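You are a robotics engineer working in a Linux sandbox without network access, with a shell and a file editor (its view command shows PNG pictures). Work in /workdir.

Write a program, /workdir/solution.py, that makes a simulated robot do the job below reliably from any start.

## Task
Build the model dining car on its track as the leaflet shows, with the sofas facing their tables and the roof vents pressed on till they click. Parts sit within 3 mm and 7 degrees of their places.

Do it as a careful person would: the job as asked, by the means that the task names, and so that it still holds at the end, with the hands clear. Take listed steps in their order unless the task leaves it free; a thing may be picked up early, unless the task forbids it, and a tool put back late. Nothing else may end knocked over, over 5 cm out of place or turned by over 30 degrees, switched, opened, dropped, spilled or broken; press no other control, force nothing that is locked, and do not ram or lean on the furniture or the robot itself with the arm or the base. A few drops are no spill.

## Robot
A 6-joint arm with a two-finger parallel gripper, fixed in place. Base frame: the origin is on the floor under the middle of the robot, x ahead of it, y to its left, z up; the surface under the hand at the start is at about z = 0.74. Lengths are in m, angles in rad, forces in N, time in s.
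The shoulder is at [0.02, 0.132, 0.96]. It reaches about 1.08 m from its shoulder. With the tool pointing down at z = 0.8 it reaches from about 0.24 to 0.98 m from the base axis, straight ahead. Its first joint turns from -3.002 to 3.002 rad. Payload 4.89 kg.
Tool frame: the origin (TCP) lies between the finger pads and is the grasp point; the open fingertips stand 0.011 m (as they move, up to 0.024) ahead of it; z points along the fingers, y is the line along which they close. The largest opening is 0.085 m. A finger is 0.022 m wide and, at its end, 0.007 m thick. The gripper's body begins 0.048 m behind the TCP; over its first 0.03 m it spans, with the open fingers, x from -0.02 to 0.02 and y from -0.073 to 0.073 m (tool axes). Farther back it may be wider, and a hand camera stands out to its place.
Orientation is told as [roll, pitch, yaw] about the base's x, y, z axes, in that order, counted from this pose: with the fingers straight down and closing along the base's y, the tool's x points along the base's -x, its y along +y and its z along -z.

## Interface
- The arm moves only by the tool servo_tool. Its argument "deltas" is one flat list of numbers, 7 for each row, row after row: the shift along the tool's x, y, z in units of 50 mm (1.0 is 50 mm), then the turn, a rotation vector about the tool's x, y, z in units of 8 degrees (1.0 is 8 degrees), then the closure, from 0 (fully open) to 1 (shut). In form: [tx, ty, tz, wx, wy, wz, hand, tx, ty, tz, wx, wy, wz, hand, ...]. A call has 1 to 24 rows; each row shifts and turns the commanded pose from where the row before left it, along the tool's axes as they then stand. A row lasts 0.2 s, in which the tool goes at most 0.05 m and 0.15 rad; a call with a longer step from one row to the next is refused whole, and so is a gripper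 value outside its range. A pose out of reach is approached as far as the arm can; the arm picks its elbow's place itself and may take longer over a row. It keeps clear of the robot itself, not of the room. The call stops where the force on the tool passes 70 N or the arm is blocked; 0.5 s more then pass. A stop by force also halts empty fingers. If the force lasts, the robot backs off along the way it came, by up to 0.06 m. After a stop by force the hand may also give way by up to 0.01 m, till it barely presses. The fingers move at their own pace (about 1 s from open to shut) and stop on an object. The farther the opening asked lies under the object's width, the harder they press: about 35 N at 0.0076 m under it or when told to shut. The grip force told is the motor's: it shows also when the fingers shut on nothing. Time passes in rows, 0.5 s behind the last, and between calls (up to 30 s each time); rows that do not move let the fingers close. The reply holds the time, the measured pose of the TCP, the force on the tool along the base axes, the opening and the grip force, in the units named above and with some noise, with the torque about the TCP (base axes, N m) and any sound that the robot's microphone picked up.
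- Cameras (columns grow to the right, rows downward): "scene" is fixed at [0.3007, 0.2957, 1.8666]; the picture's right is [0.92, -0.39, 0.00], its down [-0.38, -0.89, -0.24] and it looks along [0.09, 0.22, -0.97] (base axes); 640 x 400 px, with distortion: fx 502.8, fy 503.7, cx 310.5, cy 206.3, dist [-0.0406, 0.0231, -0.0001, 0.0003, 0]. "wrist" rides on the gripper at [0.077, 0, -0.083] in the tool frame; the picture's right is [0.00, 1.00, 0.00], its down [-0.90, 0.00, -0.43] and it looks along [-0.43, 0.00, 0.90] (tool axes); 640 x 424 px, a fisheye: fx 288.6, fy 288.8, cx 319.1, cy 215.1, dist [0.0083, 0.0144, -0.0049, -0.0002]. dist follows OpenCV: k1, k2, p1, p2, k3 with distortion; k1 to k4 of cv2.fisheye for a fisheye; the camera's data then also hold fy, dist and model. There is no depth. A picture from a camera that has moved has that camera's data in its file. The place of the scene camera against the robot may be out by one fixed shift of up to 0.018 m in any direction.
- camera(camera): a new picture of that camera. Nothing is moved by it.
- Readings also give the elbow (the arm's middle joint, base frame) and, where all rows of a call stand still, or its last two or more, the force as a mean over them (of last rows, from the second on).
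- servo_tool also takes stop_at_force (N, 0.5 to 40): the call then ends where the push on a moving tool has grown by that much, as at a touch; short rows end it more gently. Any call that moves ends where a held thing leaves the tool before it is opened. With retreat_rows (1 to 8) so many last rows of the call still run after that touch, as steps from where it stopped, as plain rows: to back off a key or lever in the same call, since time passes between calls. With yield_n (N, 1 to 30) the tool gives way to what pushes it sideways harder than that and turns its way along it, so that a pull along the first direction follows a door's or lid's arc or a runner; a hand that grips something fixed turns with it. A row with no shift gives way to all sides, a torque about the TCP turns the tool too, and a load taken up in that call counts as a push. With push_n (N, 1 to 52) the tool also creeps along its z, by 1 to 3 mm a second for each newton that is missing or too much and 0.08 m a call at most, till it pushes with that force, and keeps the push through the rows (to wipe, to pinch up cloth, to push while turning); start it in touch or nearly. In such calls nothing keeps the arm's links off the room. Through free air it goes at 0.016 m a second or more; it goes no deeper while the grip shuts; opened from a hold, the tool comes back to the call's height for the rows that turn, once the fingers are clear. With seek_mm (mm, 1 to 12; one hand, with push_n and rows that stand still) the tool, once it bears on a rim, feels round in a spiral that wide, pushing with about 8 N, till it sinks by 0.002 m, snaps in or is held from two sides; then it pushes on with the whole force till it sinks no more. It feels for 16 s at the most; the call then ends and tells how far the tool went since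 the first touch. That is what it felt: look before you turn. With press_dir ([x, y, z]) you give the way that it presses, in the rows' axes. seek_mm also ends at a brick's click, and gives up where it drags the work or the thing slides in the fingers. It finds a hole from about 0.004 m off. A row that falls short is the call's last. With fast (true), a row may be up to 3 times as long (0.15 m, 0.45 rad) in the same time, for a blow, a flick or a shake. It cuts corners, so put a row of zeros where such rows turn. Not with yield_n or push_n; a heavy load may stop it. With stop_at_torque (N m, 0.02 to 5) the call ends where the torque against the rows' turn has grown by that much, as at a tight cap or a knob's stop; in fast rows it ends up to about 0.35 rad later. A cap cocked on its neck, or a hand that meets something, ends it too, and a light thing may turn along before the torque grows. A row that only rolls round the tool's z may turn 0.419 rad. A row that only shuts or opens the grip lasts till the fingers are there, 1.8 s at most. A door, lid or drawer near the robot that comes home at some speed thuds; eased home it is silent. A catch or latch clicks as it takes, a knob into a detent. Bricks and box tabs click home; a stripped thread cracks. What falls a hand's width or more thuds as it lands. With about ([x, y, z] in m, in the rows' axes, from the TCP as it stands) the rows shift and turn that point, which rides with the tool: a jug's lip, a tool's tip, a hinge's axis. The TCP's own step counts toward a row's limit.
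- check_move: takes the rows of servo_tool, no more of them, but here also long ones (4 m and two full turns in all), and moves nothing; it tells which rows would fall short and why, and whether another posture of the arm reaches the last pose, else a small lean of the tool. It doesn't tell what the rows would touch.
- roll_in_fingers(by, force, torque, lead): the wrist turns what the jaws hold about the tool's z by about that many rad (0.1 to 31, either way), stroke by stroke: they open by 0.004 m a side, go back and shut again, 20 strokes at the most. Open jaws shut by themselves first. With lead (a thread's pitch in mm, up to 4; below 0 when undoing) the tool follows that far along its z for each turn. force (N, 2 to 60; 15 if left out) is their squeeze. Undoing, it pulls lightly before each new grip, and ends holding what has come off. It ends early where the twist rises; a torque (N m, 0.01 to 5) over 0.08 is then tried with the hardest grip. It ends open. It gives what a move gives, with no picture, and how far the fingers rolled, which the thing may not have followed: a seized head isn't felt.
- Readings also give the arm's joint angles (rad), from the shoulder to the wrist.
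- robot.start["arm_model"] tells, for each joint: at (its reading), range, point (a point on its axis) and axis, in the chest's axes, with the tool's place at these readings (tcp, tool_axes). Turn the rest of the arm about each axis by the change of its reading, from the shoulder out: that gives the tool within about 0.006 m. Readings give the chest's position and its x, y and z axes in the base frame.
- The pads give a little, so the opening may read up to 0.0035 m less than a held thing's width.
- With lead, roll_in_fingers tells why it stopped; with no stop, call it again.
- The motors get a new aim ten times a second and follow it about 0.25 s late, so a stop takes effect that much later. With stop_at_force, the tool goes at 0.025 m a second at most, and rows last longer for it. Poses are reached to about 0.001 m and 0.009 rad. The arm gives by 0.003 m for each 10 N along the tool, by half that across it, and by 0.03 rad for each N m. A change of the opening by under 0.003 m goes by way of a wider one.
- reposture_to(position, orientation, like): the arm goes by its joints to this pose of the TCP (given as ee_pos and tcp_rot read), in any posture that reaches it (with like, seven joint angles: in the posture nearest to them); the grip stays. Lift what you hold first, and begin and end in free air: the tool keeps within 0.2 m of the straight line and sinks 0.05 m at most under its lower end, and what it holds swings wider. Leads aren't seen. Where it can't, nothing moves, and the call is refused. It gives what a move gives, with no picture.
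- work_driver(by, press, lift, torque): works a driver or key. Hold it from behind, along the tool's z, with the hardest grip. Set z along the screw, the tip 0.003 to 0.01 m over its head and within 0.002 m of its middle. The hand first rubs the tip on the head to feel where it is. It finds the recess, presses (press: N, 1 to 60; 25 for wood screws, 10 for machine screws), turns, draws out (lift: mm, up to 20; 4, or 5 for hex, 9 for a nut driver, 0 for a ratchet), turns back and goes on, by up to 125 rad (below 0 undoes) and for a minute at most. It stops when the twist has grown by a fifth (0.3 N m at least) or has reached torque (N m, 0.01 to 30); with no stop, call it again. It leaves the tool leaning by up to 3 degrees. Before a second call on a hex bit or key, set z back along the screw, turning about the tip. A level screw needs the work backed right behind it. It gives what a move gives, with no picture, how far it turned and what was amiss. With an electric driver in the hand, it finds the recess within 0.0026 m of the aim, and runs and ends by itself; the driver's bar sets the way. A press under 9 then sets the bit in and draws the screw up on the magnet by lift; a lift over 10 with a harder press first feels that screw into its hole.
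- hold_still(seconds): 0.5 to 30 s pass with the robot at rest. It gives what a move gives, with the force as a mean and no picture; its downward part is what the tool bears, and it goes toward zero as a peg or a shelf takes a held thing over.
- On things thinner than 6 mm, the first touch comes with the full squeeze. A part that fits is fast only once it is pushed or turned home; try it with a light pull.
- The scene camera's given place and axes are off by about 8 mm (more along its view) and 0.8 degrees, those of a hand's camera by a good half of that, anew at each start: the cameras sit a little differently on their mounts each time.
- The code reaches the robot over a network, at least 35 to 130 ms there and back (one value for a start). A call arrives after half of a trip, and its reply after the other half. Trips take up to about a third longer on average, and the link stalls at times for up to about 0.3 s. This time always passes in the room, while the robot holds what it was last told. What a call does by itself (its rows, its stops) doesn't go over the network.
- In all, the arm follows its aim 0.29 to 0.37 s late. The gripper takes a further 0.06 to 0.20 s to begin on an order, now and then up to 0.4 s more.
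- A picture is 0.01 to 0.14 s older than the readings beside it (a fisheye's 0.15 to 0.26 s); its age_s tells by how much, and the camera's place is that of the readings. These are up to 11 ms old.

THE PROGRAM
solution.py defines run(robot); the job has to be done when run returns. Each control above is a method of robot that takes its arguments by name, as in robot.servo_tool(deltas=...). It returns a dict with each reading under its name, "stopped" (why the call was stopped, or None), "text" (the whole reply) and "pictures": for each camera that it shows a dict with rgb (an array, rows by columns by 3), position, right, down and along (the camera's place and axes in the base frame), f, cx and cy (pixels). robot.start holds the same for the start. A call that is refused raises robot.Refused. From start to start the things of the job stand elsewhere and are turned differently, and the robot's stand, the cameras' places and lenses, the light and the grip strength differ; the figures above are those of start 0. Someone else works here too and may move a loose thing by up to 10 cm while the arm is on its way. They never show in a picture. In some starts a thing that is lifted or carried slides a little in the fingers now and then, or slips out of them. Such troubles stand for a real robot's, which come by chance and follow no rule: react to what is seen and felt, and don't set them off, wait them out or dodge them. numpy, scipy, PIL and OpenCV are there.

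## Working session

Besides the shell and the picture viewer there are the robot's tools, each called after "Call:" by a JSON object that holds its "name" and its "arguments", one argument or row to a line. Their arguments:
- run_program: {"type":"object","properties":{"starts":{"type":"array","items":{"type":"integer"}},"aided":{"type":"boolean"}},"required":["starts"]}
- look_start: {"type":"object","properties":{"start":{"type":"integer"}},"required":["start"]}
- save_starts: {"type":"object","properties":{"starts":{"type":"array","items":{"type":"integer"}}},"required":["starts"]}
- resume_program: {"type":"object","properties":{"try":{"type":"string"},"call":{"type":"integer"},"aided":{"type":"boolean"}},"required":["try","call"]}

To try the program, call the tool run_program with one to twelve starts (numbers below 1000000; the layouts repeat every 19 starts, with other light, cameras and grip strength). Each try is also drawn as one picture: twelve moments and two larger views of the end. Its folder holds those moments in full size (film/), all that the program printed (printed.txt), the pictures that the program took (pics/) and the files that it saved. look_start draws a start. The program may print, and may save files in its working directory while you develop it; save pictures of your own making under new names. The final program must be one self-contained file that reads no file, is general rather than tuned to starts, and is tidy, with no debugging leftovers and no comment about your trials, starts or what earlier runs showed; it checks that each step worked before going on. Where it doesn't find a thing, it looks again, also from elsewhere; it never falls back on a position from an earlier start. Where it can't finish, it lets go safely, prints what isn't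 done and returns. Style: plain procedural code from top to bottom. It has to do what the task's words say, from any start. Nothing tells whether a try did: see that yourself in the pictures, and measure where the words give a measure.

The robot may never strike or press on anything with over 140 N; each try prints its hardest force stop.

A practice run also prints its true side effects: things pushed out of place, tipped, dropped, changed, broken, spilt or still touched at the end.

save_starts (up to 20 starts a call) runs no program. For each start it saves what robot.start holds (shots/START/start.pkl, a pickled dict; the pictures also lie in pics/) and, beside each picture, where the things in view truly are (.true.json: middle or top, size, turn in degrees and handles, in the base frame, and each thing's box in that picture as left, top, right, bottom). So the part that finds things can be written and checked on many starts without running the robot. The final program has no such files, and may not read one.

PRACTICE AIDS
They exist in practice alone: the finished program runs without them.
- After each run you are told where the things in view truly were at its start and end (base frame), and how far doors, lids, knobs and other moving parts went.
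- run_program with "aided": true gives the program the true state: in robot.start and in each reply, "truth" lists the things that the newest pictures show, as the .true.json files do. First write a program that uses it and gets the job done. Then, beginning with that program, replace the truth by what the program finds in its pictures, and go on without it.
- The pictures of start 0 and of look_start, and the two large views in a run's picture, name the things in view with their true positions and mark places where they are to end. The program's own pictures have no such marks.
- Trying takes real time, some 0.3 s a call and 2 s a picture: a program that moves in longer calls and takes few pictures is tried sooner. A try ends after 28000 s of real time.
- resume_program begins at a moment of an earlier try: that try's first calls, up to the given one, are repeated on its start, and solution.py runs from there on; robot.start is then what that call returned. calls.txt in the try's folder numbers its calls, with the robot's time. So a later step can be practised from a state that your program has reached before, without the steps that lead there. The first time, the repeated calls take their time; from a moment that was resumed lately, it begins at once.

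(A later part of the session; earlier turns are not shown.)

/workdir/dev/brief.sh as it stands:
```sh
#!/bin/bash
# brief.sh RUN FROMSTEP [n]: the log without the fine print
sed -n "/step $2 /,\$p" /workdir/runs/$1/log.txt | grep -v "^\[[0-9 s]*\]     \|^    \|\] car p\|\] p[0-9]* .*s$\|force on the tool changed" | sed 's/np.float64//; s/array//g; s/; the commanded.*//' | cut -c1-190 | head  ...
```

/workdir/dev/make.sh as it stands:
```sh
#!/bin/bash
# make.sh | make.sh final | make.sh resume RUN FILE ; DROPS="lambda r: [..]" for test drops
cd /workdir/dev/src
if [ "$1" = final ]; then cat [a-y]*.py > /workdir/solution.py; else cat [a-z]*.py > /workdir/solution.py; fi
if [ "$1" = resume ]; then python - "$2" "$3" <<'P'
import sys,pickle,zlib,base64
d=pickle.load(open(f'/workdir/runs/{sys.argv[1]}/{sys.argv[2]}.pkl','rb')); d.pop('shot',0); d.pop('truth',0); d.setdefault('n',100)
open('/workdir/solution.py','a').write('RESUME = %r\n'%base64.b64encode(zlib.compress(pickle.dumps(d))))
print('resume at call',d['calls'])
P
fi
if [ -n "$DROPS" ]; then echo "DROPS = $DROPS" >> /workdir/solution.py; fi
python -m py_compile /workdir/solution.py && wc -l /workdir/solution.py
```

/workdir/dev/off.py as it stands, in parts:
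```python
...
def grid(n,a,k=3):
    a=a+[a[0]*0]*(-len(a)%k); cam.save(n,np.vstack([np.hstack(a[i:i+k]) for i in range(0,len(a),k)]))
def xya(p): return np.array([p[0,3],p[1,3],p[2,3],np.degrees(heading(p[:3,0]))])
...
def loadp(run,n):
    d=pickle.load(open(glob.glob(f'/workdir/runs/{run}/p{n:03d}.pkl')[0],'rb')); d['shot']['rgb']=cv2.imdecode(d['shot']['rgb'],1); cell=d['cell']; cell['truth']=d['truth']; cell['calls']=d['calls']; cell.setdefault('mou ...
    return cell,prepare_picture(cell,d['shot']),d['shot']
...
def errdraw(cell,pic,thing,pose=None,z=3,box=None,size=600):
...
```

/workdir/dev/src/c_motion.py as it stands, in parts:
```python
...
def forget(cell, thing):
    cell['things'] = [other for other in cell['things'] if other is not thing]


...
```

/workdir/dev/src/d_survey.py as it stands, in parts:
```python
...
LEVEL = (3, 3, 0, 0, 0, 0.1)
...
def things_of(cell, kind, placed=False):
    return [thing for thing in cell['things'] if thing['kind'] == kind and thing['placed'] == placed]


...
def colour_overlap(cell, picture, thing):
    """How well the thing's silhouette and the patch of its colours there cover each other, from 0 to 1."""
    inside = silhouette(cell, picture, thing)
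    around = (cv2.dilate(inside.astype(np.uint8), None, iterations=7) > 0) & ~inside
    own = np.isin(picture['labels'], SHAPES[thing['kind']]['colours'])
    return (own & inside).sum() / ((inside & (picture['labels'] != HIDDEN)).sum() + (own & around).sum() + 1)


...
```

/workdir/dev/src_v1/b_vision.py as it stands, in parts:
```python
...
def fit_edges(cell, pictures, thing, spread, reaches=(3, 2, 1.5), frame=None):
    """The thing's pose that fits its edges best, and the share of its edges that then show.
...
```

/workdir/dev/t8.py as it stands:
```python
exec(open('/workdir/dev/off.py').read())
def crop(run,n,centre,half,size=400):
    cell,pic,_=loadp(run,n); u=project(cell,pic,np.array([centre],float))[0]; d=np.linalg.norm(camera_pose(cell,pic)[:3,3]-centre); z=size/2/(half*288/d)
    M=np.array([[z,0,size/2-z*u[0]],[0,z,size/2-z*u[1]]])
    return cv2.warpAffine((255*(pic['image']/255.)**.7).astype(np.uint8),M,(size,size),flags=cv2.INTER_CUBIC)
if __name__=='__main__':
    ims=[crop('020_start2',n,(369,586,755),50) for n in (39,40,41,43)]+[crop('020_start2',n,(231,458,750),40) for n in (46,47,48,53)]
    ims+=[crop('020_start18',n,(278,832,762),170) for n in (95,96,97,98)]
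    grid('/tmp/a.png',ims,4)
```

Call:
{"name": "resume_program", "arguments": {
  "try": "020_start18",
  "call": 461,
  "aided": true
}}

```text
start 18: the program ran to its end; ended at 1924 s after 228 calls; force stops 0; side effects: none; picture: runs/022_start18/film.png
truly, at the start (base frame, m): bogie middle [0.215, 0.69, 0.755], turned 68.0 degrees; bogie middle [0.542, 0.301, 0.755], turned 79.0 degrees; carriage floor middle [0.356, 0.452, 0.781], turned 133.0 degrees; model sofa middle [0.139, 0.967, 0.754], turned -47.0 degrees; model sofa middle [0.077, 0.768, 0.754], turned 71.0 degrees; model sofa middle [0.488, 0.197, 0.754], turned 93.0 degrees; model sofa middle [0.396, 0.294, 0.754], turned -128.0 degrees; model table middle [0.125, 0.817, 0.75], turned -96.0 degrees; model table middle [0.145, 0.652, 0.75], turned 150.0 degrees; model counter middle [0.121, 0.574, 0.759], turned -141.0 degrees; carriage end middle [0.624, 0.442, 0.765], turned -180.0 degrees; carriage end middle [0.68, 0.127, 0.765], turned -146.0 degrees; window wall middle [0.26, 0.829, 0.771], turned -44.0 degrees; window wall middle [0.295, 0.865, 0.771], turned -44.0 degrees; carriage roof middle [0.567, 0.622, 0.748], turned -46.0 degrees; roof vent middle [0.709, 0.416, 0.747], turned -105.0 degrees
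truly, at the end (base frame, m): bogie middle [0.479, 0.462, 0.776], turned 135.0 degrees; carriage floor middle [0.399, 0.541, 0.824], turned -45.0 degrees; model sofa middle [0.088, 0.795, 0.754], turned -46.0 degrees; model sofa middle [0.249, 0.742, 0.746], turned -137.0 degrees; model sofa middle [0.47, 0.473, 0.807], turned -44.0 degrees; model sofa middle [0.433, 0.509, 0.807], turned 135.0 degrees; model table middle [0.348, 0.592, 0.803], turned 135.0 degrees; model table middle [0.451, 0.491, 0.803], turned 137.0 degrees; model counter middle [0.4, 0.542, 0.812], turned 135.0 degrees; carriage end middle [0.499, 0.444, 0.818], turned -44.0 degrees; carriage end middle [0.695, 0.151, 0.754], turned -105.0 degrees; window wall middle [0.266, 0.832, 0.771], turned -43.0 degrees; window wall middle [0.3, 0.869, 0.771], turned -43.0 degrees; carriage roof middle [0.567, 0.622, 0.748], turned -46.0 degrees; roof vent middle [0.709, 0.416, 0.747], turned -105.0 degrees; roof vent middle [0.567, 0.376, 0.747], turned -38.0 degrees
The wall: the arm did not get to where it had to go.
Not finished no wall was found
```

```bash
cd /workdir/dev; DROPS="lambda r: [12,13]" ./make.sh resume 020_start3 s12
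```

```text
resume at call 370
1672 /workdir/solution.py
```

Call:
{"name": "resume_program", "arguments": {
  "try": "020_start3",
  "call": 370,
  "aided": true
}}

```text
start 3: the program ran to its end; ended at 2087 s after 456 calls; force stops 0; side effects: none; picture: runs/023_start3/film.png
truly, at the start (base frame, m): bogie middle [0.603, 0.471, 0.755], turned 18.0 degrees; bogie middle [0.523, -0.096, 0.755], turned -34.0 degrees; carriage floor middle [0.555, 0.14, 0.781], turned -96.0 degrees; model sofa middle [0.494, 0.484, 0.754], turned -31.0 degrees; model sofa middle [0.658, 0.629, 0.754], turned -92.0 degrees; model sofa middle [0.537, -0.304, 0.754], turned 85.0 degrees; model sofa middle [0.495, -0.23, 0.754], turned -104.0 degrees; model table middle [0.704, 0.411, 0.75], turned -143.0 degrees; model table middle [0.505, 0.614, 0.75], turned 87.0 degrees; model counter middle [0.576, 0.622, 0.759], turned -84.0 degrees; carriage end middle [0.554, -0.2, 0.765], turned -17.0 degrees; carriage end middle [0.711, -0.142, 0.765], turned 7.0 degrees; window wall middle [0.788, 0.433, 0.771], turned -90.0 degrees; window wall middle [0.838, 0.433, 0.771], turned -90.0 degrees; carriage roof middle [0.759, 0.091, 0.748], turned -89.0 degrees; roof vent middle [0.666, -0.243, 0.747], turned 128.0 degrees
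truly, at the end (base frame, m): carriage floor middle [0.666, 0.149, 0.824], turned -90.0 degrees; carriage end middle [0.666, 0.288, 0.818], turned 90.0 degrees; window wall middle [0.643, 0.148, 0.818], turned 90.0 degrees; carriage roof middle [0.666, 0.149, 0.85], turned 90.0 degrees; roof vent middle [0.666, 0.286, 0.866], turned 70.0 degrees; roof vent middle [0.665, 0.011, 0.866], turned 20.0 degrees; track plinth middle [0.665, 0.15, 0.756], turned -90.0 degrees; slotted rack middle [0.813, 0.433, 0.75], turned -90.0 degrees; leaflet middle [0.937, 0.056, 0.873], turned -92.0 degrees
The wall: the arm did not get to where it had to go.
The wall: it slipped out of the fingers.
The wall: it could not be taken.
The wall: it slipped out of the fingers.
The dining car is built.
```

```bash
cd /workdir/dev; ./brief.sh 023_start3 12 125 | cut -c1-175
```

```text
[370 0s] ===== step 12 wall (0, 23.55, 53, 0) real 808
[371 824s] MISHAP wall the arm did not get to where it had to go (next t02) tool [662.37  11.2  917.9   89.87] line ['measure_ends', 'look_from', 'travel']
[379 840s] found wall [788.02 431.75 746.36  90.01] tilt 0 TRUE d [-0.   1.3 -0.2] yaw -90.0 tilt 0
[379 840s] grip of 20 0.1s ('fit', [-270.0, -0.0], 4, 15, ([ 0.  ,  0.  , 55.19]), 'cost 1.2', 'stretch 740')
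[385 854s] pick p072 gap 3.5 F [ 0.17  0.2  -0.08] [ 0.39  0.    0.15 -0.   -4.    0.  ] TRUE d [-0.1  1.4 -0.2] yaw -90.0 tilt 0
[386 855s] TEST DROP wall [780.37 413.91 797.46 -89.82] track [-264.75  115.23   57.1 ]
[388 858s] MISHAP wall it slipped out of the fingers (next t03) tool [780.47 414.3  852.8  -89.7 ] line ['insert', 'travel', 'partial', 'set_opening', 'g', 'g', 'follow', 'not
[414 939s] LOCATE p075-081 97s [780.47 413.91 797.46 -89.7 ] -> (([766.94, 414.28, 742.44, -88.15]), 'tilt 90', (1.2609083338598175), 'TRUE d [-1.2  1.5 -0.4] yaw -88.0 tilt 9
[414 939s] found wall [766.94 414.28 742.44 -88.15] tilt 90 TRUE d [-1.2  1.5 -0.4] yaw -88.0 tilt 90
[414 939s] grip of 0 0.0s None
[414 939s] grip of 10 0.0s None
[414 939s] grip of 10 0.2s None
[414 939s] way out [-40.    69.28   0.  ]
[415 963s]   at [804.27 390.4  973.9  -43.41] [-223.    9.] F [0.01 0.   0.28] gap 0.0 True
[416 968s]   at [ 748.27  399.8   781.5  -149.92] [30. -0.] F [0.12 0.21 0.1 ] gap 0.0 True
[417 969s]   at [ 747.77  398.2   784.3  -149.92] [30. -0.] F [ 0.25 -0.28  0.15] gap 0.0 True
[418 972s]   at [ 745.57  399.3   767.8  -149.92] [30. -0.] F [ 0.7 -0.4 -0.2] gap 0.0 False
[420 980s]   at [ 705.57  468.9   767.8  -149.92] [30.  0.] F [ 0.53 -1.05  3.13] gap 0.0 True
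[421 982s]   at [ 705.77  469.9   810.5  -149.92] [30. -0.] F [-0.1  -0.15  0.38] gap 0.0 True
[421 982s] DRAGGED wall [766.94 414.28 742.44 -88.15] -> [726.94 483.56 742.44 -88.15] 44s
[449 1069s] LOCATE p084-090 104s [726.94 483.56 742.44 -88.15] -> (([724.95, 487.02, 740.38,  98.6 ]), 'tilt 90', (1.3616813339272111), 'TRUE d [-0.4  0.7  1.6] yaw -81.0 tilt
[449 1069s] found wall [724.95 487.02 740.38  98.6 ] tilt 90 TRUE d [-0.4  0.7  1.6] yaw -81.0 tilt 90
[449 1069s] grip of 0 0.0s None
[449 1069s] grip of 10 0.0s None
[449 1069s] grip of 10 0.0s None
[449 1069s] way out [-77.27  20.71   0.  ]
[450 1096s]   at [752.77 463.7  974.8  -37.39] [-217.    9.] F [ 0.    0.24 -0.05] gap 0.0 True
[451 1101s]   at [ 703.07  497.3   782.1  -150.26] [30.  0.] F [ 0.38  0.44 -0.42] gap 0.0 True
[452 1102s]   at [ 703.37  498.3   781.2  -150.21] [30. -0.] F [-0.08 -0.13 -0.05] gap 0.0 True
[453 1105s]   at [ 702.57  498.9   767.8  -150.21] [30. -0.] F [-1.2  0.   0.2] gap 0.0 False
[455 1112s]   at [ 624.77  520.4   767.8  -150.21] [30.  0.] F [0.77 0.33 3.71] gap 0.0 True
[456 1114s]   at [ 624.67  522.2   811.2  -150.21] [30. -0.] F [0.04 0.01 0.14] gap 0.0 True
[456 1114s] DRAGGED wall [724.95 487.02 740.38  98.6 ] -> [647.68 507.73 740.38  98.6 ] 36s
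[472 1154s] LOCATE p093-096 45s [647.68 507.73 740.38  98.6 ] -> (([647.21, 507.97, 742.44,  99.19]), 'tilt 90', (1.360583477849854), 'TRUE d [-0.7  1.  -0.4] yaw -81.0 tilt 9
[472 1154s] found wall [647.21 507.97 742.44  99.19] tilt 90 TRUE d [-0.7  1.  -0.4] yaw -81.0 tilt 90
[472 1154s] grip of 0 0.0s None
[472 1154s] grip of 10 0.0s None
[472 1154s] grip of 10 0.0s ('SHIFT', [-261.0, -0.0], 49.6, 60.6, ([ 0.  , 19.64, 24.8 ]), 'cost 1.2', 'stretch 645')
[473 1177s]   at [645.37 484.6  974.7  -31.72] [-212.    9.] F [ 0.09 -0.13 -0.11] gap 60.4 True
[474 1181s]   at [624.37 502.7  772.9  -80.71] [-261.    0.] F [ 0.38  0.17 -0.82] gap 60.4 True
[475 1182s]   at [623.67 503.7  773.9  -80.71] [-261.    0.] F [-0.14 -0.02 -0.04] gap 60.4 True
[477 1184s]   at [622.07 504.3  774.   -81.11] [-261.    0.] F [-0.26 -0.1   0.12] gap 60.4 True
[478 1186s]   at [622.07 504.5  763.5  -81.16] [-261.    0.] F [ 0.13  0.11 -0.06] gap 60.4 True
[479 1187s]   at [620.97 503.7  761.6  -81.16] [-261.    0.] F [ 0.13 -0.29 -0.08] gap 60.4 True
[480 1188s]   at [621.27 504.8  762.5  -81.16] [-261.    0.] F [ 0.14 -0.1  -0.12] gap 60.4 True
[481 1190s]   at [621.17 504.8  761.5  -80.59] [-261.   -0.] F [0.38 0.08 0.  ] gap 60.4 True
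[482 1191s]   at [621.37 504.9  761.6  -80.99] [-261.   -0.] F [0.06 0.03 0.08] gap 60.4 True
[483 1193s]   at [621.27 504.9  761.8  -80.99] [-261.   -0.] F [ 0.15 -0.03  0.13] gap 49.6 True
[483 1193s] pick p097 gap 49.6 F [ 0.15 -0.03  0.13] [ 0.77  0.   -0.28  0.   -5.    0.  ] TRUE d [ 0.   0.8 -0.4] yaw -81.0 tilt 90
[483 1193s] grip of 10 0.0s ('SCOOP', [-270.0, -0.0], 4, 27, ([ 0.  ,  0.  , 60.79]), 'cost 1.2', 'stretch 592')
[483 1193s] grip of 10 0.0s None
[483 1193s] grip of 10 0.0s ('SCOOP', [-270.0, -0.0], 4, 27, ([ 0.  ,  0.  , 60.79]), 'cost 1.1', 'stretch 638')
[483 1193s] grip of 10 0.0s None
[483 1193s] grip of 10 0.0s ('SCOOP', [-90.0, 0.0], 4, 27, ([ 0.  ,  0.  , 60.79]), 'cost 1.9', 'stretch 551')
[483 1193s] grip of 10 0.0s None
[483 1193s] grip of 10 0.0s None
[483 1193s] grip of 10 0.0s ('SCOOP', [0.0, -0.0], 4, 27, ([ 0.  ,  0.  , 60.79]), 'cost 0.1', 'stretch 648')
[488 1206s] set down [798.71 501.84 762.49 -89.99] tilt 90 track [-352.67  133.63   22.13]
[505 1248s] p103 [789. 474. 975. -61.] 1.1s +table(854,247,-1|1.35)
[505 1248s] LOCATE p100-103 48s [798.71 501.84 762.49 -89.99] -> (([799.62, 502.07, 761.84,  90.27]), 'tilt 90', (1.571669614782773), 'TRUE d [-0.8  1.   0.2] yaw -90.0 tilt 9
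[505 1248s] found wall [799.62 502.07 761.84  90.27] tilt 90 TRUE d [-0.8  1.   0.2] yaw -90.0 tilt 90
[505 1248s] grip of 0 0.0s None
[505 1248s] grip of 10 0.1s ('SCOOP', [-270.0, 0.0], 4, 27, ([ 0.  ,  0.  , 60.79]), 'cost 4.3', 'stretch 637')
[506 1271s]   at [789.27 473.7  974.7  -60.88] [-241.    9.] F [-0.16 -0.04 -0.11] gap 27.6 True
[507 1276s]   at [732.97 503.   790.8  -89.7 ] [-270.   -0.] F [-0.24  0.25 -0.2 ] gap 27.6 True
[508 1277s]   at [733.87 501.6  789.6  -89.7 ] [-270.   -0.] F [ 0.04 -0.06  0.13] gap 27.6 True
[510 1279s]   at [734.67 502.3  789.6  -89.7 ] [-270.   -0.] F [ 0.15  0.14 -0.11] gap 27.6 True
[511 1281s]   at [749.37 501.5  775.4  -89.7 ] [-270.   -0.] F [ 0.02 -0.07  0.09] gap 27.6 True
[512 1285s]   at [763.97 502.5  811.6  -89.7 ] [-270.   -0.] F [0.19 0.13 0.01] gap 27.6 True
[513 1286s]   at [764.87 501.7  811.8  -89.7 ] [90.  1.] F [-0.05 -0.02  0.19] gap 27.6 True
[514 1288s]   at [764.67 502.7  811.4  -89.99] [-270.   -0.] F [ 0.04 -0.01 -0.33] gap 27.6 True
[515 1289s]   at [764.97 502.7  812.6  -89.99] [-270.   -0.] F [ 0.08 -0.45 -0.07] gap 27.6 True
[516 1290s]   at [765.07 502.7  812.6  -89.99] [-270.   -0.] F [ 0.02  0.1  -0.12] gap 0.0 True
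[517 1292s]   at [764.97 502.7  812.5  -89.99] [-270.   -0.] F [0.15 0.37 0.01] gap 27.0 True
[518 1294s]   at [749.57 502.3  827.9  -89.99] [-270.   -0.] F [-0.4  -0.1   0.09] gap 27.0 True
[518 1294s] MISHAP wall it could not be taken (next t07) tool [749.57 502.3  827.9  -89.99] line ['g', 'g', 'pick_up']
[539 1345s] LOCATE p107-110 47s [799.58 502.46 761.84 -89.86] -> (([822.17, 502.13, 761.84, -90.82]), 'tilt 90', (1.4761297790053582), 'TRUE d [-0.4  0.5  0.2] yaw -91.0 tilt 
[539 1345s] found wall [822.17 502.13 761.84 -90.82] tilt 90 TRUE d [-0.4  0.5  0.2] yaw -91.0 tilt 90
[539 1345s] grip of 0 0.0s None
[539 1345s] grip of 10 0.1s None
[539 1345s] grip of 10 0.2s None
[539 1345s] way out [-5.   -8.66  0.  ]
[540 1370s]   at [716.77 568.9  949.9  -38.88] [-219.  -29.] F [ 0.06 -0.06  0.01] gap 0.0 True
[542 1376s]   at [ 802.47  487.4   803.2  -149.69] [30.  0.] F [0.  0.  0.2] gap 0.0 True
[543 1379s]   at [ 801.07  486.4   787.9  -150.21] [30.  0.] F [ 0.4 -0.3  0.5] gap 0.0 False
[544 1381s]   at [ 795.47  477.7   787.9  -150.21] [30.  0.] F [0.88 1.2  3.96] gap 0.0 True
[545 1383s]   at [ 795.47  477.8   831.6  -150.21] [30.  0.] F [ 0.18 -0.08  0.21] gap 0.0 True
[545 1383s] DRAGGED wall [822.17 502.13 761.84 -90.82] -> [817.17 493.47 761.84 -90.82] 30s
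[562 1425s] LOCATE p113-116 47s [817.17 493.47 761.84 -90.82] -> (([816.77, 492.84, 761.84,  89.26]), 'tilt 90', (1.550206382754656), 'TRUE d [-1.   0.8  0.2] yaw -91.0 tilt 9
[562 1425s] found wall [816.77 492.84 761.84  89.26] tilt 90 TRUE d [-1.   0.8  0.2] yaw -91.0 tilt 90
[562 1425s] grip of 0 0.0s None
[562 1425s] grip of 10 0.1s None
[562 1425s] grip of 10 0.1s None
[562 1425s] way out [-8.66 -5.    0.  ]
[563 1448s]   at [805.17 465.2  974.3  -62.2 ] [-242.    8.] F [-0.03 -0.03 -0.03] gap 0.0 True
[564 1453s]   at [ 797.17  508.3   803.5  -150.03] [30. -0.] F [-0.03  0.11 -0.37] gap 0.0 True
[565 1456s]   at [ 796.97  508.4   787.9  -150.03] [30. -0.] F [-0.9 -0.5  1.3] gap 0.0 False
[566 1458s]   at [ 789.47  504.1   787.8  -150.03] [30.  0.] F [1.54 1.1  3.95] gap 0.0 True
[567 1460s]   at [ 789.17  504.1   830.9  -149.98] [30. -0.] F [0.25 0.31 0.14] gap 0.0 True
[567 1460s] DRAGGED wall [816.77 492.84 761.84  89.26] -> [808.11 487.84 761.84  89.26] 29s
[587 1506s] LOCATE p119-122 48s [808.11 487.84 761.84  89.26] -> (([808.91, 488.94, 761.84,  89.32]), 'tilt 90', (1.5957456687037699), 'TRUE d [-1.1  0.8  0.2] yaw -91.0 tilt 
[587 1506s] found wall [808.91 488.94 761.84  89.32] tilt 90 TRUE d [-1.1  0.8  0.2] yaw -91.0 tilt 90
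[587 1506s] grip of 0 0.0s None
[587 1506s] grip of 10 0.1s ('SCOOP', [89.0, 0.0], 4, 27, ([ 0.  ,  0.  , 60.79]), 'cost 4.3', 'stretch 637')
[588 1525s]   at [797.37 461.2  974.4  -62.2 ] [-242.    9.] F [-0.15 -0.06  0.05] gap 26.6 True
[589 1530s]   at [744.77 490.9  787.   -90.5 ] [89. -0.] F [ 0.2   0.22 -0.05] gap 26.6 True
[590 1531s]   at [743.67 490.1  789.7  -90.5 ] [89. -0.] F [ 0.29 -0.05 -0.09] gap 26.6 True
[592 1533s]   at [744.67 490.   790.6  -90.5 ] [89. -0.] F [-0.15 -0.32 -0.14] gap 26.6 True
[593 1536s]   at [758.27 490.   777.7  -90.91] [89. -0.] F [ 0.49  0.14 -0.14] gap 26.6 True
[594 1539s]   at [773.77 489.7  812.7  -90.91] [89. -0.] F [ 0.01 -0.18 -0.36] gap 26.6 True
[595 1540s]   at [773.77 489.7  812.6  -90.91] [89. -0.] F [ 0.09 -0.03 -0.06] gap 4.1 True
[595 1540s] pick p123 gap 4.1 F [ 0.09 -0.03 -0.06] [-0.26  0.    0.32  0.   -3.51  0.  ] TRUE d [19.4 -0.8 20.2] yaw -91.0 tilt 45
[598 1547s] in hand p124 [0.   0.26 0.   0.28 0.12 0.73] gap 4.1  TRUE d [ 0.36 -0.28  6.8 ] tilt 0
[601 1552s] level wall [-0.01  0.    6.42 -0.   -0.   -0.  ]
[602 1554s] hover [ 0.16  0.06 51.3   0.28  1.39  4.95] TRUE d [ 0.6 -0.6 -0.5] yaw -90.0 tilt 0
[608 1565s] lower -> 39.50
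[610 1567s] in hand p125 [ 0.   -0.09  0.    0.41  0.1   1.87] gap 4.1  TRUE d [ 2.1   0.36 -0.58] tilt 4
[613 1574s] level wall [-0.  -0.  -0.7 -0.   0.   0. ]
[614 1576s] hover [ 0.3  -0.02 52.3   0.7  -3.71 -5.91] TRUE d [-0.3 -0.6 -0.5] yaw -90.0 tilt 0
[620 1592s] lower -> -0.00
[623 1596s] CHECK p126 wall True vs seat [-0.2   1.09 -0.27] TRUE d [-0.5 -1.  -0.2] yaw -90.0 tilt 0
[623 1596s] ===== step 13 wall (0, -23.55, 53, 0) real 1745
[633 1620s] found wall [838.14 431.3  746.36  90.01] tilt 0 TRUE d [-0.1  1.7 -0.2] yaw -90.0 tilt 0
[633 1620s] grip of 20 0.1s ('fit', [-270.0, -0.0], 4, 15, ([ 0.  ,  0.  , 55.19]), 'cost 1.2', 'stretch 784')
[642 1637s] pick p130 gap 3.8 F [-0.04 -0.1   0.23] [ 0.02  0.   -0.06 -0.   -5.    0.  ] TRUE d [ 0.1  1.8 -0.2] yaw -90.0 tilt 0
```

View /workdir/runs/023_start3/film.png

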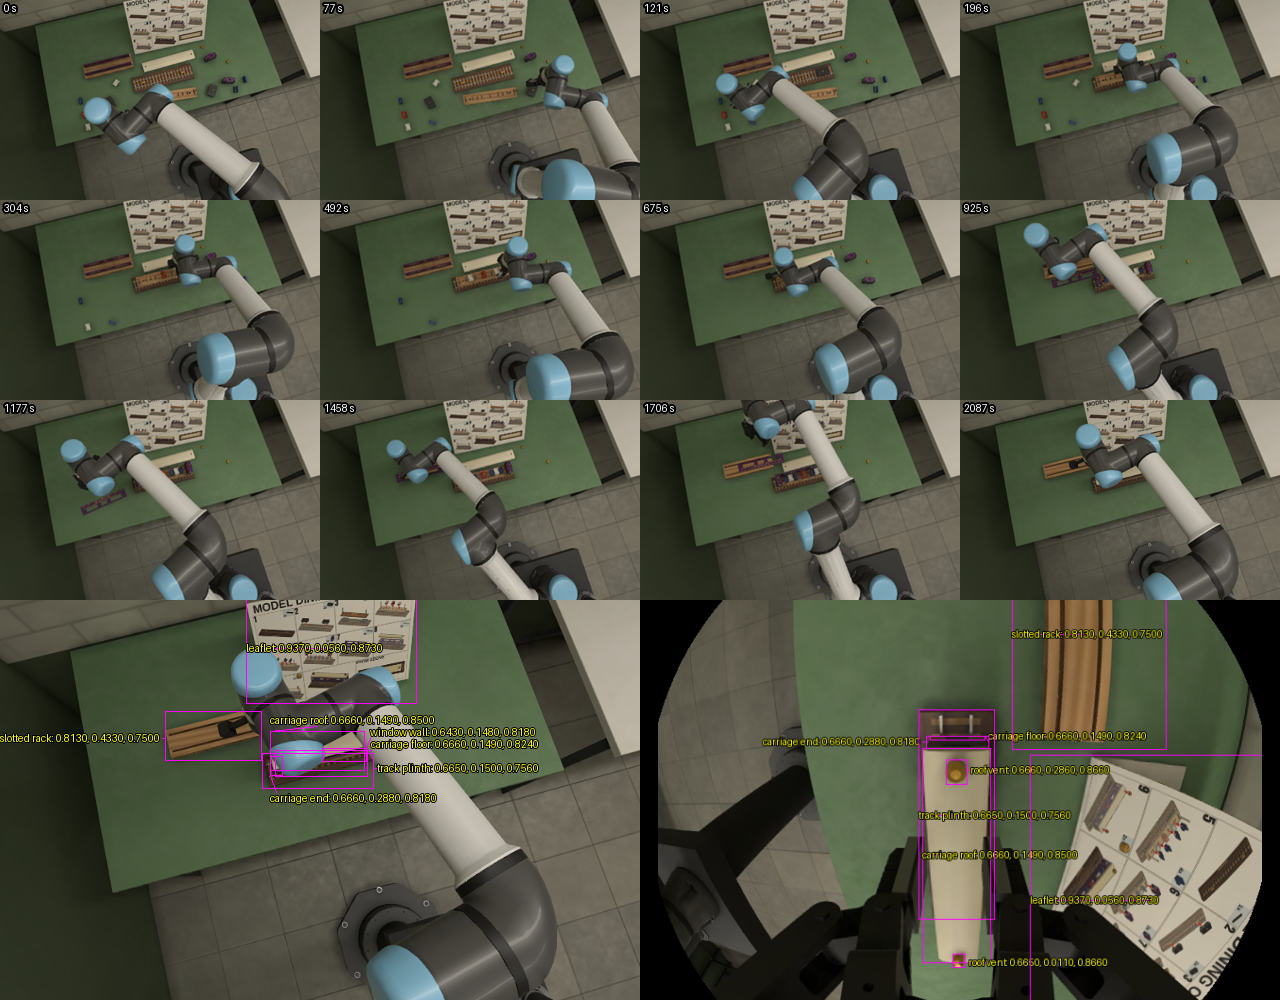

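```bash
cd /workdir/dev; head -8 ../runs/023_start3/log.txt | cut -c1-250; sed -n 368,374p ../runs/023_start3/calls.txt | cut -c1-200; ./brief.sh 023_start3 13 70 | grep -v "  at \|grip of .* None" | cut -c1-170 | head -36
cat > t10.py <<'E'
exec(open('/workdir/dev/t8.py').read().split("if __name__")[0])
ims=[]
for run,ns in (('023_start3',(94,95,96)),('023_start3',(101,102,103))):
    L=[loadp(run,n) for n in ns]; cell=loadp(run,ns[-1]+1)[0]; pics=[l[1] for l in L]
    w=min(things_of(cell,'wall'),key=lambda t:abs(t['pose'][2,2]))
    forget(cell,w)
    print(xya(w['pose']),fit_edges(cell,pics,w,LEVEL)[1],[colour_overlap(cell,p,w) for p in pics])
    ims.append(errdraw(cell,pics[1],w,z=None,size=800))
grid('/tmp/a.png',ims,2)
E
python t10.py
```

```text
[0 0s] test drops at steps [12, 13]
[370 0s] ===== step 12 wall (0, 23.55, 53, 0) real 808
[371 824s] MISHAP wall the arm did not get to where it had to go (next t02) tool [662.37  11.2  917.9   89.87] line ['measure_ends', 'look_from', 'travel']
[374 827s] car p069 floor [-0.06 -0.04 -1.07] end [0.74 0.18 0.44]
[377 836s] car p070 floor [ 0.13  0.23 -0.39] end [-0.3   0.22 -2.35]
[379 840s] p071 [ 789.  431.  938. -151.] 1.6s
[379 840s] found wall [788.02 431.75 746.36  90.01] tilt 0 TRUE d [-0.   1.3 -0.2] yaw -90.0 tilt 0
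[379 840s] grip of 20 0.1s ('fit', [-270.0, -0.0], 4, 15, array([ 0.  ,  0.  , 55.19]), 'cost 1.2', 'stretch 740')
368 818.1 s servo_tool
369 820.5 s servo_tool
370 820.6 s camera
371 824.1 s servo_tool
372 826.0 s servo_tool
373 827.4 s servo_tool
374 827.5 s camera
[623 1596s] ===== step 13 wall (0, -23.55, 53, 0) real 1745
[633 1620s] found wall [838.14 431.3  746.36  90.01] tilt 0 TRUE d [-0.1  1.7 -0.2] yaw -90.0 tilt 0
[633 1620s] grip of 20 0.1s ('fit', [-270.0, -0.0], 4, 15, ([ 0.  ,  0.  , 55.19]), 'cost 1.2', 'stretch 784')
[642 1637s] pick p130 gap 3.8 F [-0.04 -0.1   0.23] [ 0.02  0.   -0.06 -0.   -5.    0.  ] TRUE d [ 0.1  1.8 -0.2] yaw -90.0 tilt 0
[643 1640s] TEST DROP wall [784.07 356.49 796.16 -89.99] track [-207.33  118.89   55.8 ]
[645 1642s] MISHAP wall it slipped out of the fingers (next t11) tool [784.17 356.5  851.3  -89.99] line ['insert', 'travel', 'partial', 'set_opening', 'g', 'g', 'follow'
[661 1683s] p136 [834. 334. 974. -47.] 1.4s +table(1002,254,87|1.19)
[661 1683s] LOCATE p133-136 49s [784.17 356.59 796.16 -89.99] -> (([784.2 , 356.97, 761.84,  89.63]), 'tilt 90', (1.5828598218569445), 'TRUE d [0.  1.2 0.2] yaw -90.0 til
[661 1683s] found wall [784.2  356.97 761.84  89.63] tilt 90 TRUE d [0.  1.2 0.2] yaw -90.0 tilt 90
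[661 1683s] grip of 10 0.3s ('SHIFT', [90.0, -0.0], 49.6, 60.6, ([ 0.  , 19.64, 24.8 ]), 'cost 5.1', 'stretch 722')
[667 1715s] pick p137 gap 49.0 F [-0.03 -0.38  0.1 ] [0.24 0.   1.22 0.   0.   0.  ] TRUE d [-0.3  0.4  0.2] yaw -90.0 tilt 90
[667 1715s] grip of 10 0.0s ('SCOOP', [-270.0, -0.0], 4, 27, ([ 0.  ,  0.  , 60.79]), 'cost 1.2', 'stretch 592')
[667 1715s] grip of 10 0.0s ('SCOOP', [-270.0, -0.0], 4, 27, ([ 0.  ,  0.  , 60.79]), 'cost 1.1', 'stretch 638')
[667 1715s] grip of 10 0.0s ('SCOOP', [-90.0, 0.0], 4, 27, ([ 0.  ,  0.  , 60.79]), 'cost 1.9', 'stretch 551')
[667 1715s] grip of 10 0.0s ('SCOOP', [0.0, -0.0], 4, 27, ([ 0.  ,  0.  , 60.79]), 'cost 0.1', 'stretch 648')
[672 1733s] set down [800.98 362.48 761.64 -89.9 ] tilt 90 track [-213.31  135.81   21.28]
[689 1772s] LOCATE p140-143 39s [800.98 362.48 761.64 -89.9 ] -> (([801.73, 362.45, 761.84, -89.92]), 'tilt 90', (1.4915124111579943), 'TRUE d [-0.9  1.6  0.2] yaw 90.0 t
[689 1772s] found wall [801.73 362.45 761.84 -89.92] tilt 90 TRUE d [-0.9  1.6  0.2] yaw 90.0 tilt 90
[689 1772s] grip of 10 0.0s ('SCOOP', [-90.0, 0.0], 4, 27, ([ 0.  ,  0.  , 60.79]), 'cost 3.1', 'stretch 552')
[698 1809s] pick p144 gap 3.8 F [ 0.1   0.2  -0.18] [ 0.24  0.   -0.62  0.   -1.75  0.  ] TRUE d [21.2  1.3 21.2] yaw 90.0 tilt 45
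[701 1815s] in hand p145 [ 0.01  0.27  0.    0.98 -0.21 -0.26] gap 3.8  TRUE d [0.94 0.18 7.01] tilt 0
[704 1821s] level wall [-0.03  0.01  6.87 -0.    0.   -0.  ]
[705 1822s] hover [ 0.77  0.35 52.2  -2.98  2.04  0.37] TRUE d [-0.3  0.8 -0.4] yaw 90.0 tilt 0
[711 1839s] lower -> -0.20
[714 1843s] CHECK p146 wall True vs seat [-0.09  0.14 -1.25] TRUE d [-0.  -0.1 -0.2] yaw 90.0 tilt 0
[714 1843s] ===== step 14 roof (0, 0, 103, 0) real 2080
[717 1850s] found roof [759.48  89.7  740.36  91.4 ] tilt 0 TRUE d [-0.5  1.3  0.3] yaw -89.0 tilt 0
[717 1850s] way out [ 15.   -25.98   0.  ]
[723 1869s] DRAGGED roof [759.48  89.7  740.36  91.4 ] -> [774.48  63.72 740.36  91.4 ] 18s
[734 1894s] LOCATE p148-151 42s [774.48  63.72 740.36  91.4 ] -> (([775.16,  65.6 , 740.36,  91.34]), 'tilt 0', (1.894756357724092), 'TRUE d [-0.2  1.4  0.3] yaw -89.0 ti
[734 1894s] found roof [775.16  65.6  740.36  91.34] tilt 0 TRUE d [-0.2  1.4  0.3] yaw -89.0 tilt 0
[734 1894s] grip of 20 0.2s ('fit', [-89.0, 0.0], 58, 69, ([ 0.  ,  0.  , 21.24]), 'cost 1.5', 'stretch 607')
[743 1927s] pick p152 gap 58.1 F [-0.19 -0.08  0.26] [0.18 0.   0.59 0.   0.   0.  ] TRUE d [0.2 1.5 0.3] yaw -89.0 tilt 0
[746 1938s] in hand p153 [-0.    0.13 -0.08  0.03  0.07 -0.11] gap 58.1  TRUE d [-0.49 -0.02  0.4 ] tilt 0
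[747 1941s] hover [-0.07  1.02 27.58  4.03 -0.07 -1.57] TRUE d [ 0.1 -0.  -0.3] yaw 90.0 tilt 0
[754 1957s] lower -> 0.08
[647.21 507.97 742.44 -80.81] 0.6752415659206361 [np.float64(0.5491241431835491), np.float64(0.5860865228774467), np.float64(0.5600829571794559)]
[799.62 502.07 761.84 -89.73] 0.779241208228524 [np.float64(0.6798482584205081), np.float64(0.6156256995746586), np.float64(0.6609667122663019)]
```

View /tmp/a.png

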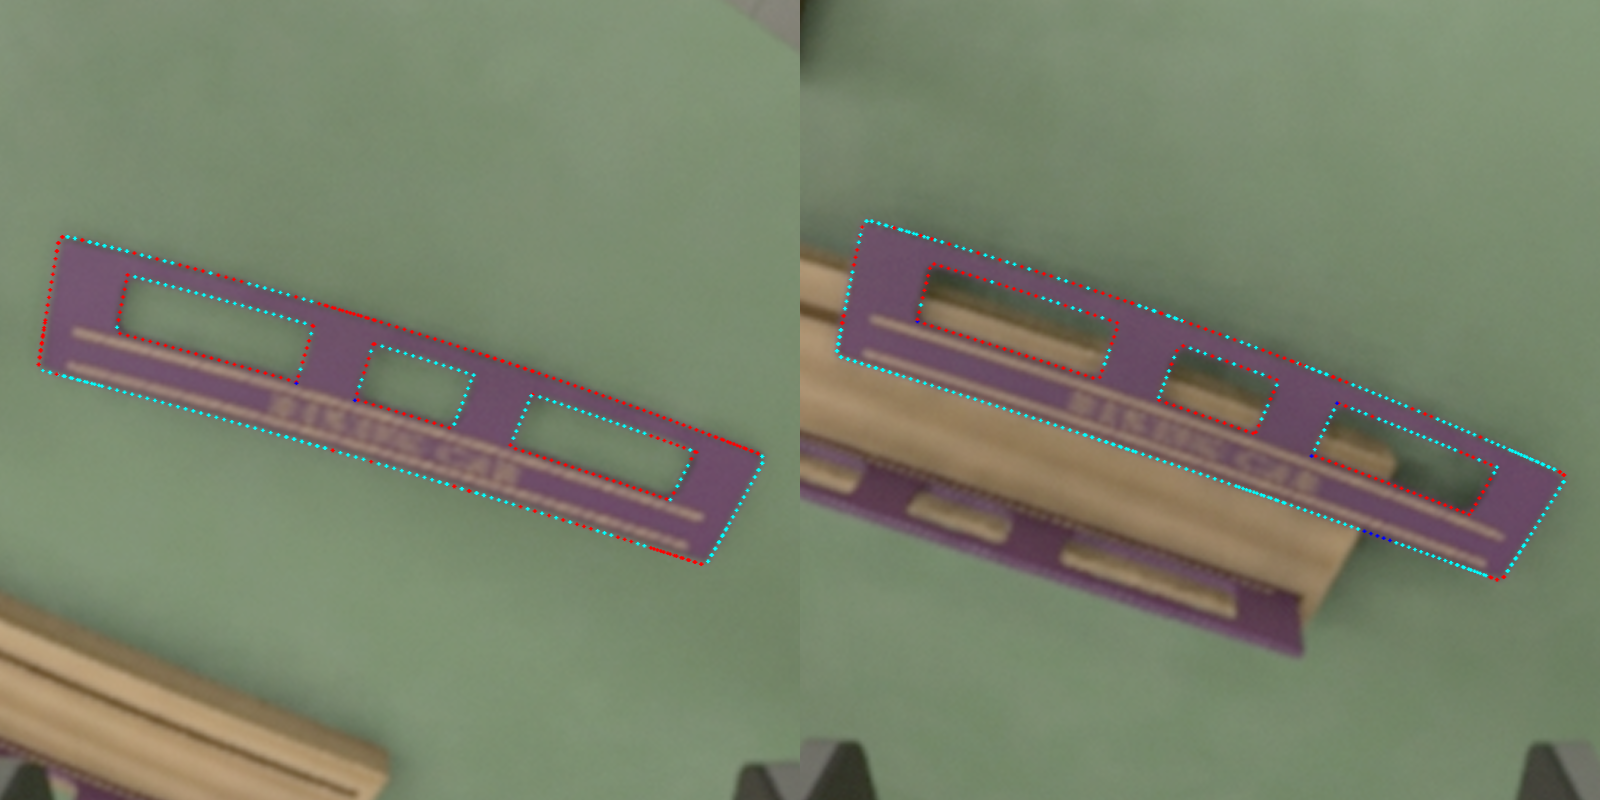

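```bash
cd /workdir/runs; grep -h "did not get" 019_*/log.txt 02*/log.txt | cut -c1-200; echo; grep -h "STOPPED" 020_*/log.txt | sed 's/^\[[0-9 s]*\]//' | cut -c1-90 | sed 's/[0-9.]\+/N/g' | sort | uniq -c | sort -rn | head; echo; for d in 020_* 023_*; do sed -n '/step 0 \|step 12 /,$p' $d/log.txt | grep -o "p[0-9]* \[.*\] [0-9.]*s.* +[a-z]*([^)]*|\(0\|1\.[0-4]\)[0-9.]*)" | sed "s/^/$d /" | cut -c1-150; done | head -30; cd ../dev; cat > t11.py <<'E'
exec(open('/workdir/dev/t8.py').read().split("if __name__")[0])
grid('/tmp/a.png',[crop('023_start3',103,(854,247,750),90,500),crop('023_start3',136,(1002,254,750),90,500)],2)
E
python t11.py
```

```text
[462 1031s] MISHAP wall the arm did not get to where it had to go (next t02) tool [ 810.49   99.33  922.   -161.89] line ['measure_ends', 'look_from', 'travel']
[371 824s] MISHAP wall the arm did not get to where it had to go (next t02) tool [662.37  11.2  917.9   89.87] line ['measure_ends', 'look_from', 'travel']

     15  STOPPED stopped in row N: the force on the tool changed by as much as was asked; the com
      4  STOPPED stopped in row N: the held thing left the tool; the commanded pose is now the me
      3  STOPPED stopped in row N: the held thing left the tool; the commanded pose is now the mea

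020_start15 p019 [846. 360. 912. -47.] 0.8s +table(871,671,38|1.16)
020_start2 p052 [ 365.  365. 1045. -135.] 1.2s +table(230,455,55|1.32)
020_start2 p137 [ 604.  524. 1046.  -65.] 2.7s +table(414,290,140|1.33)
023_start3 p103 [789. 474. 975. -61.] 1.1s +table(854,247,-1|1.35)
023_start3 p136 [834. 334. 974. -47.] 1.4s +table(1002,254,87|1.19)
```

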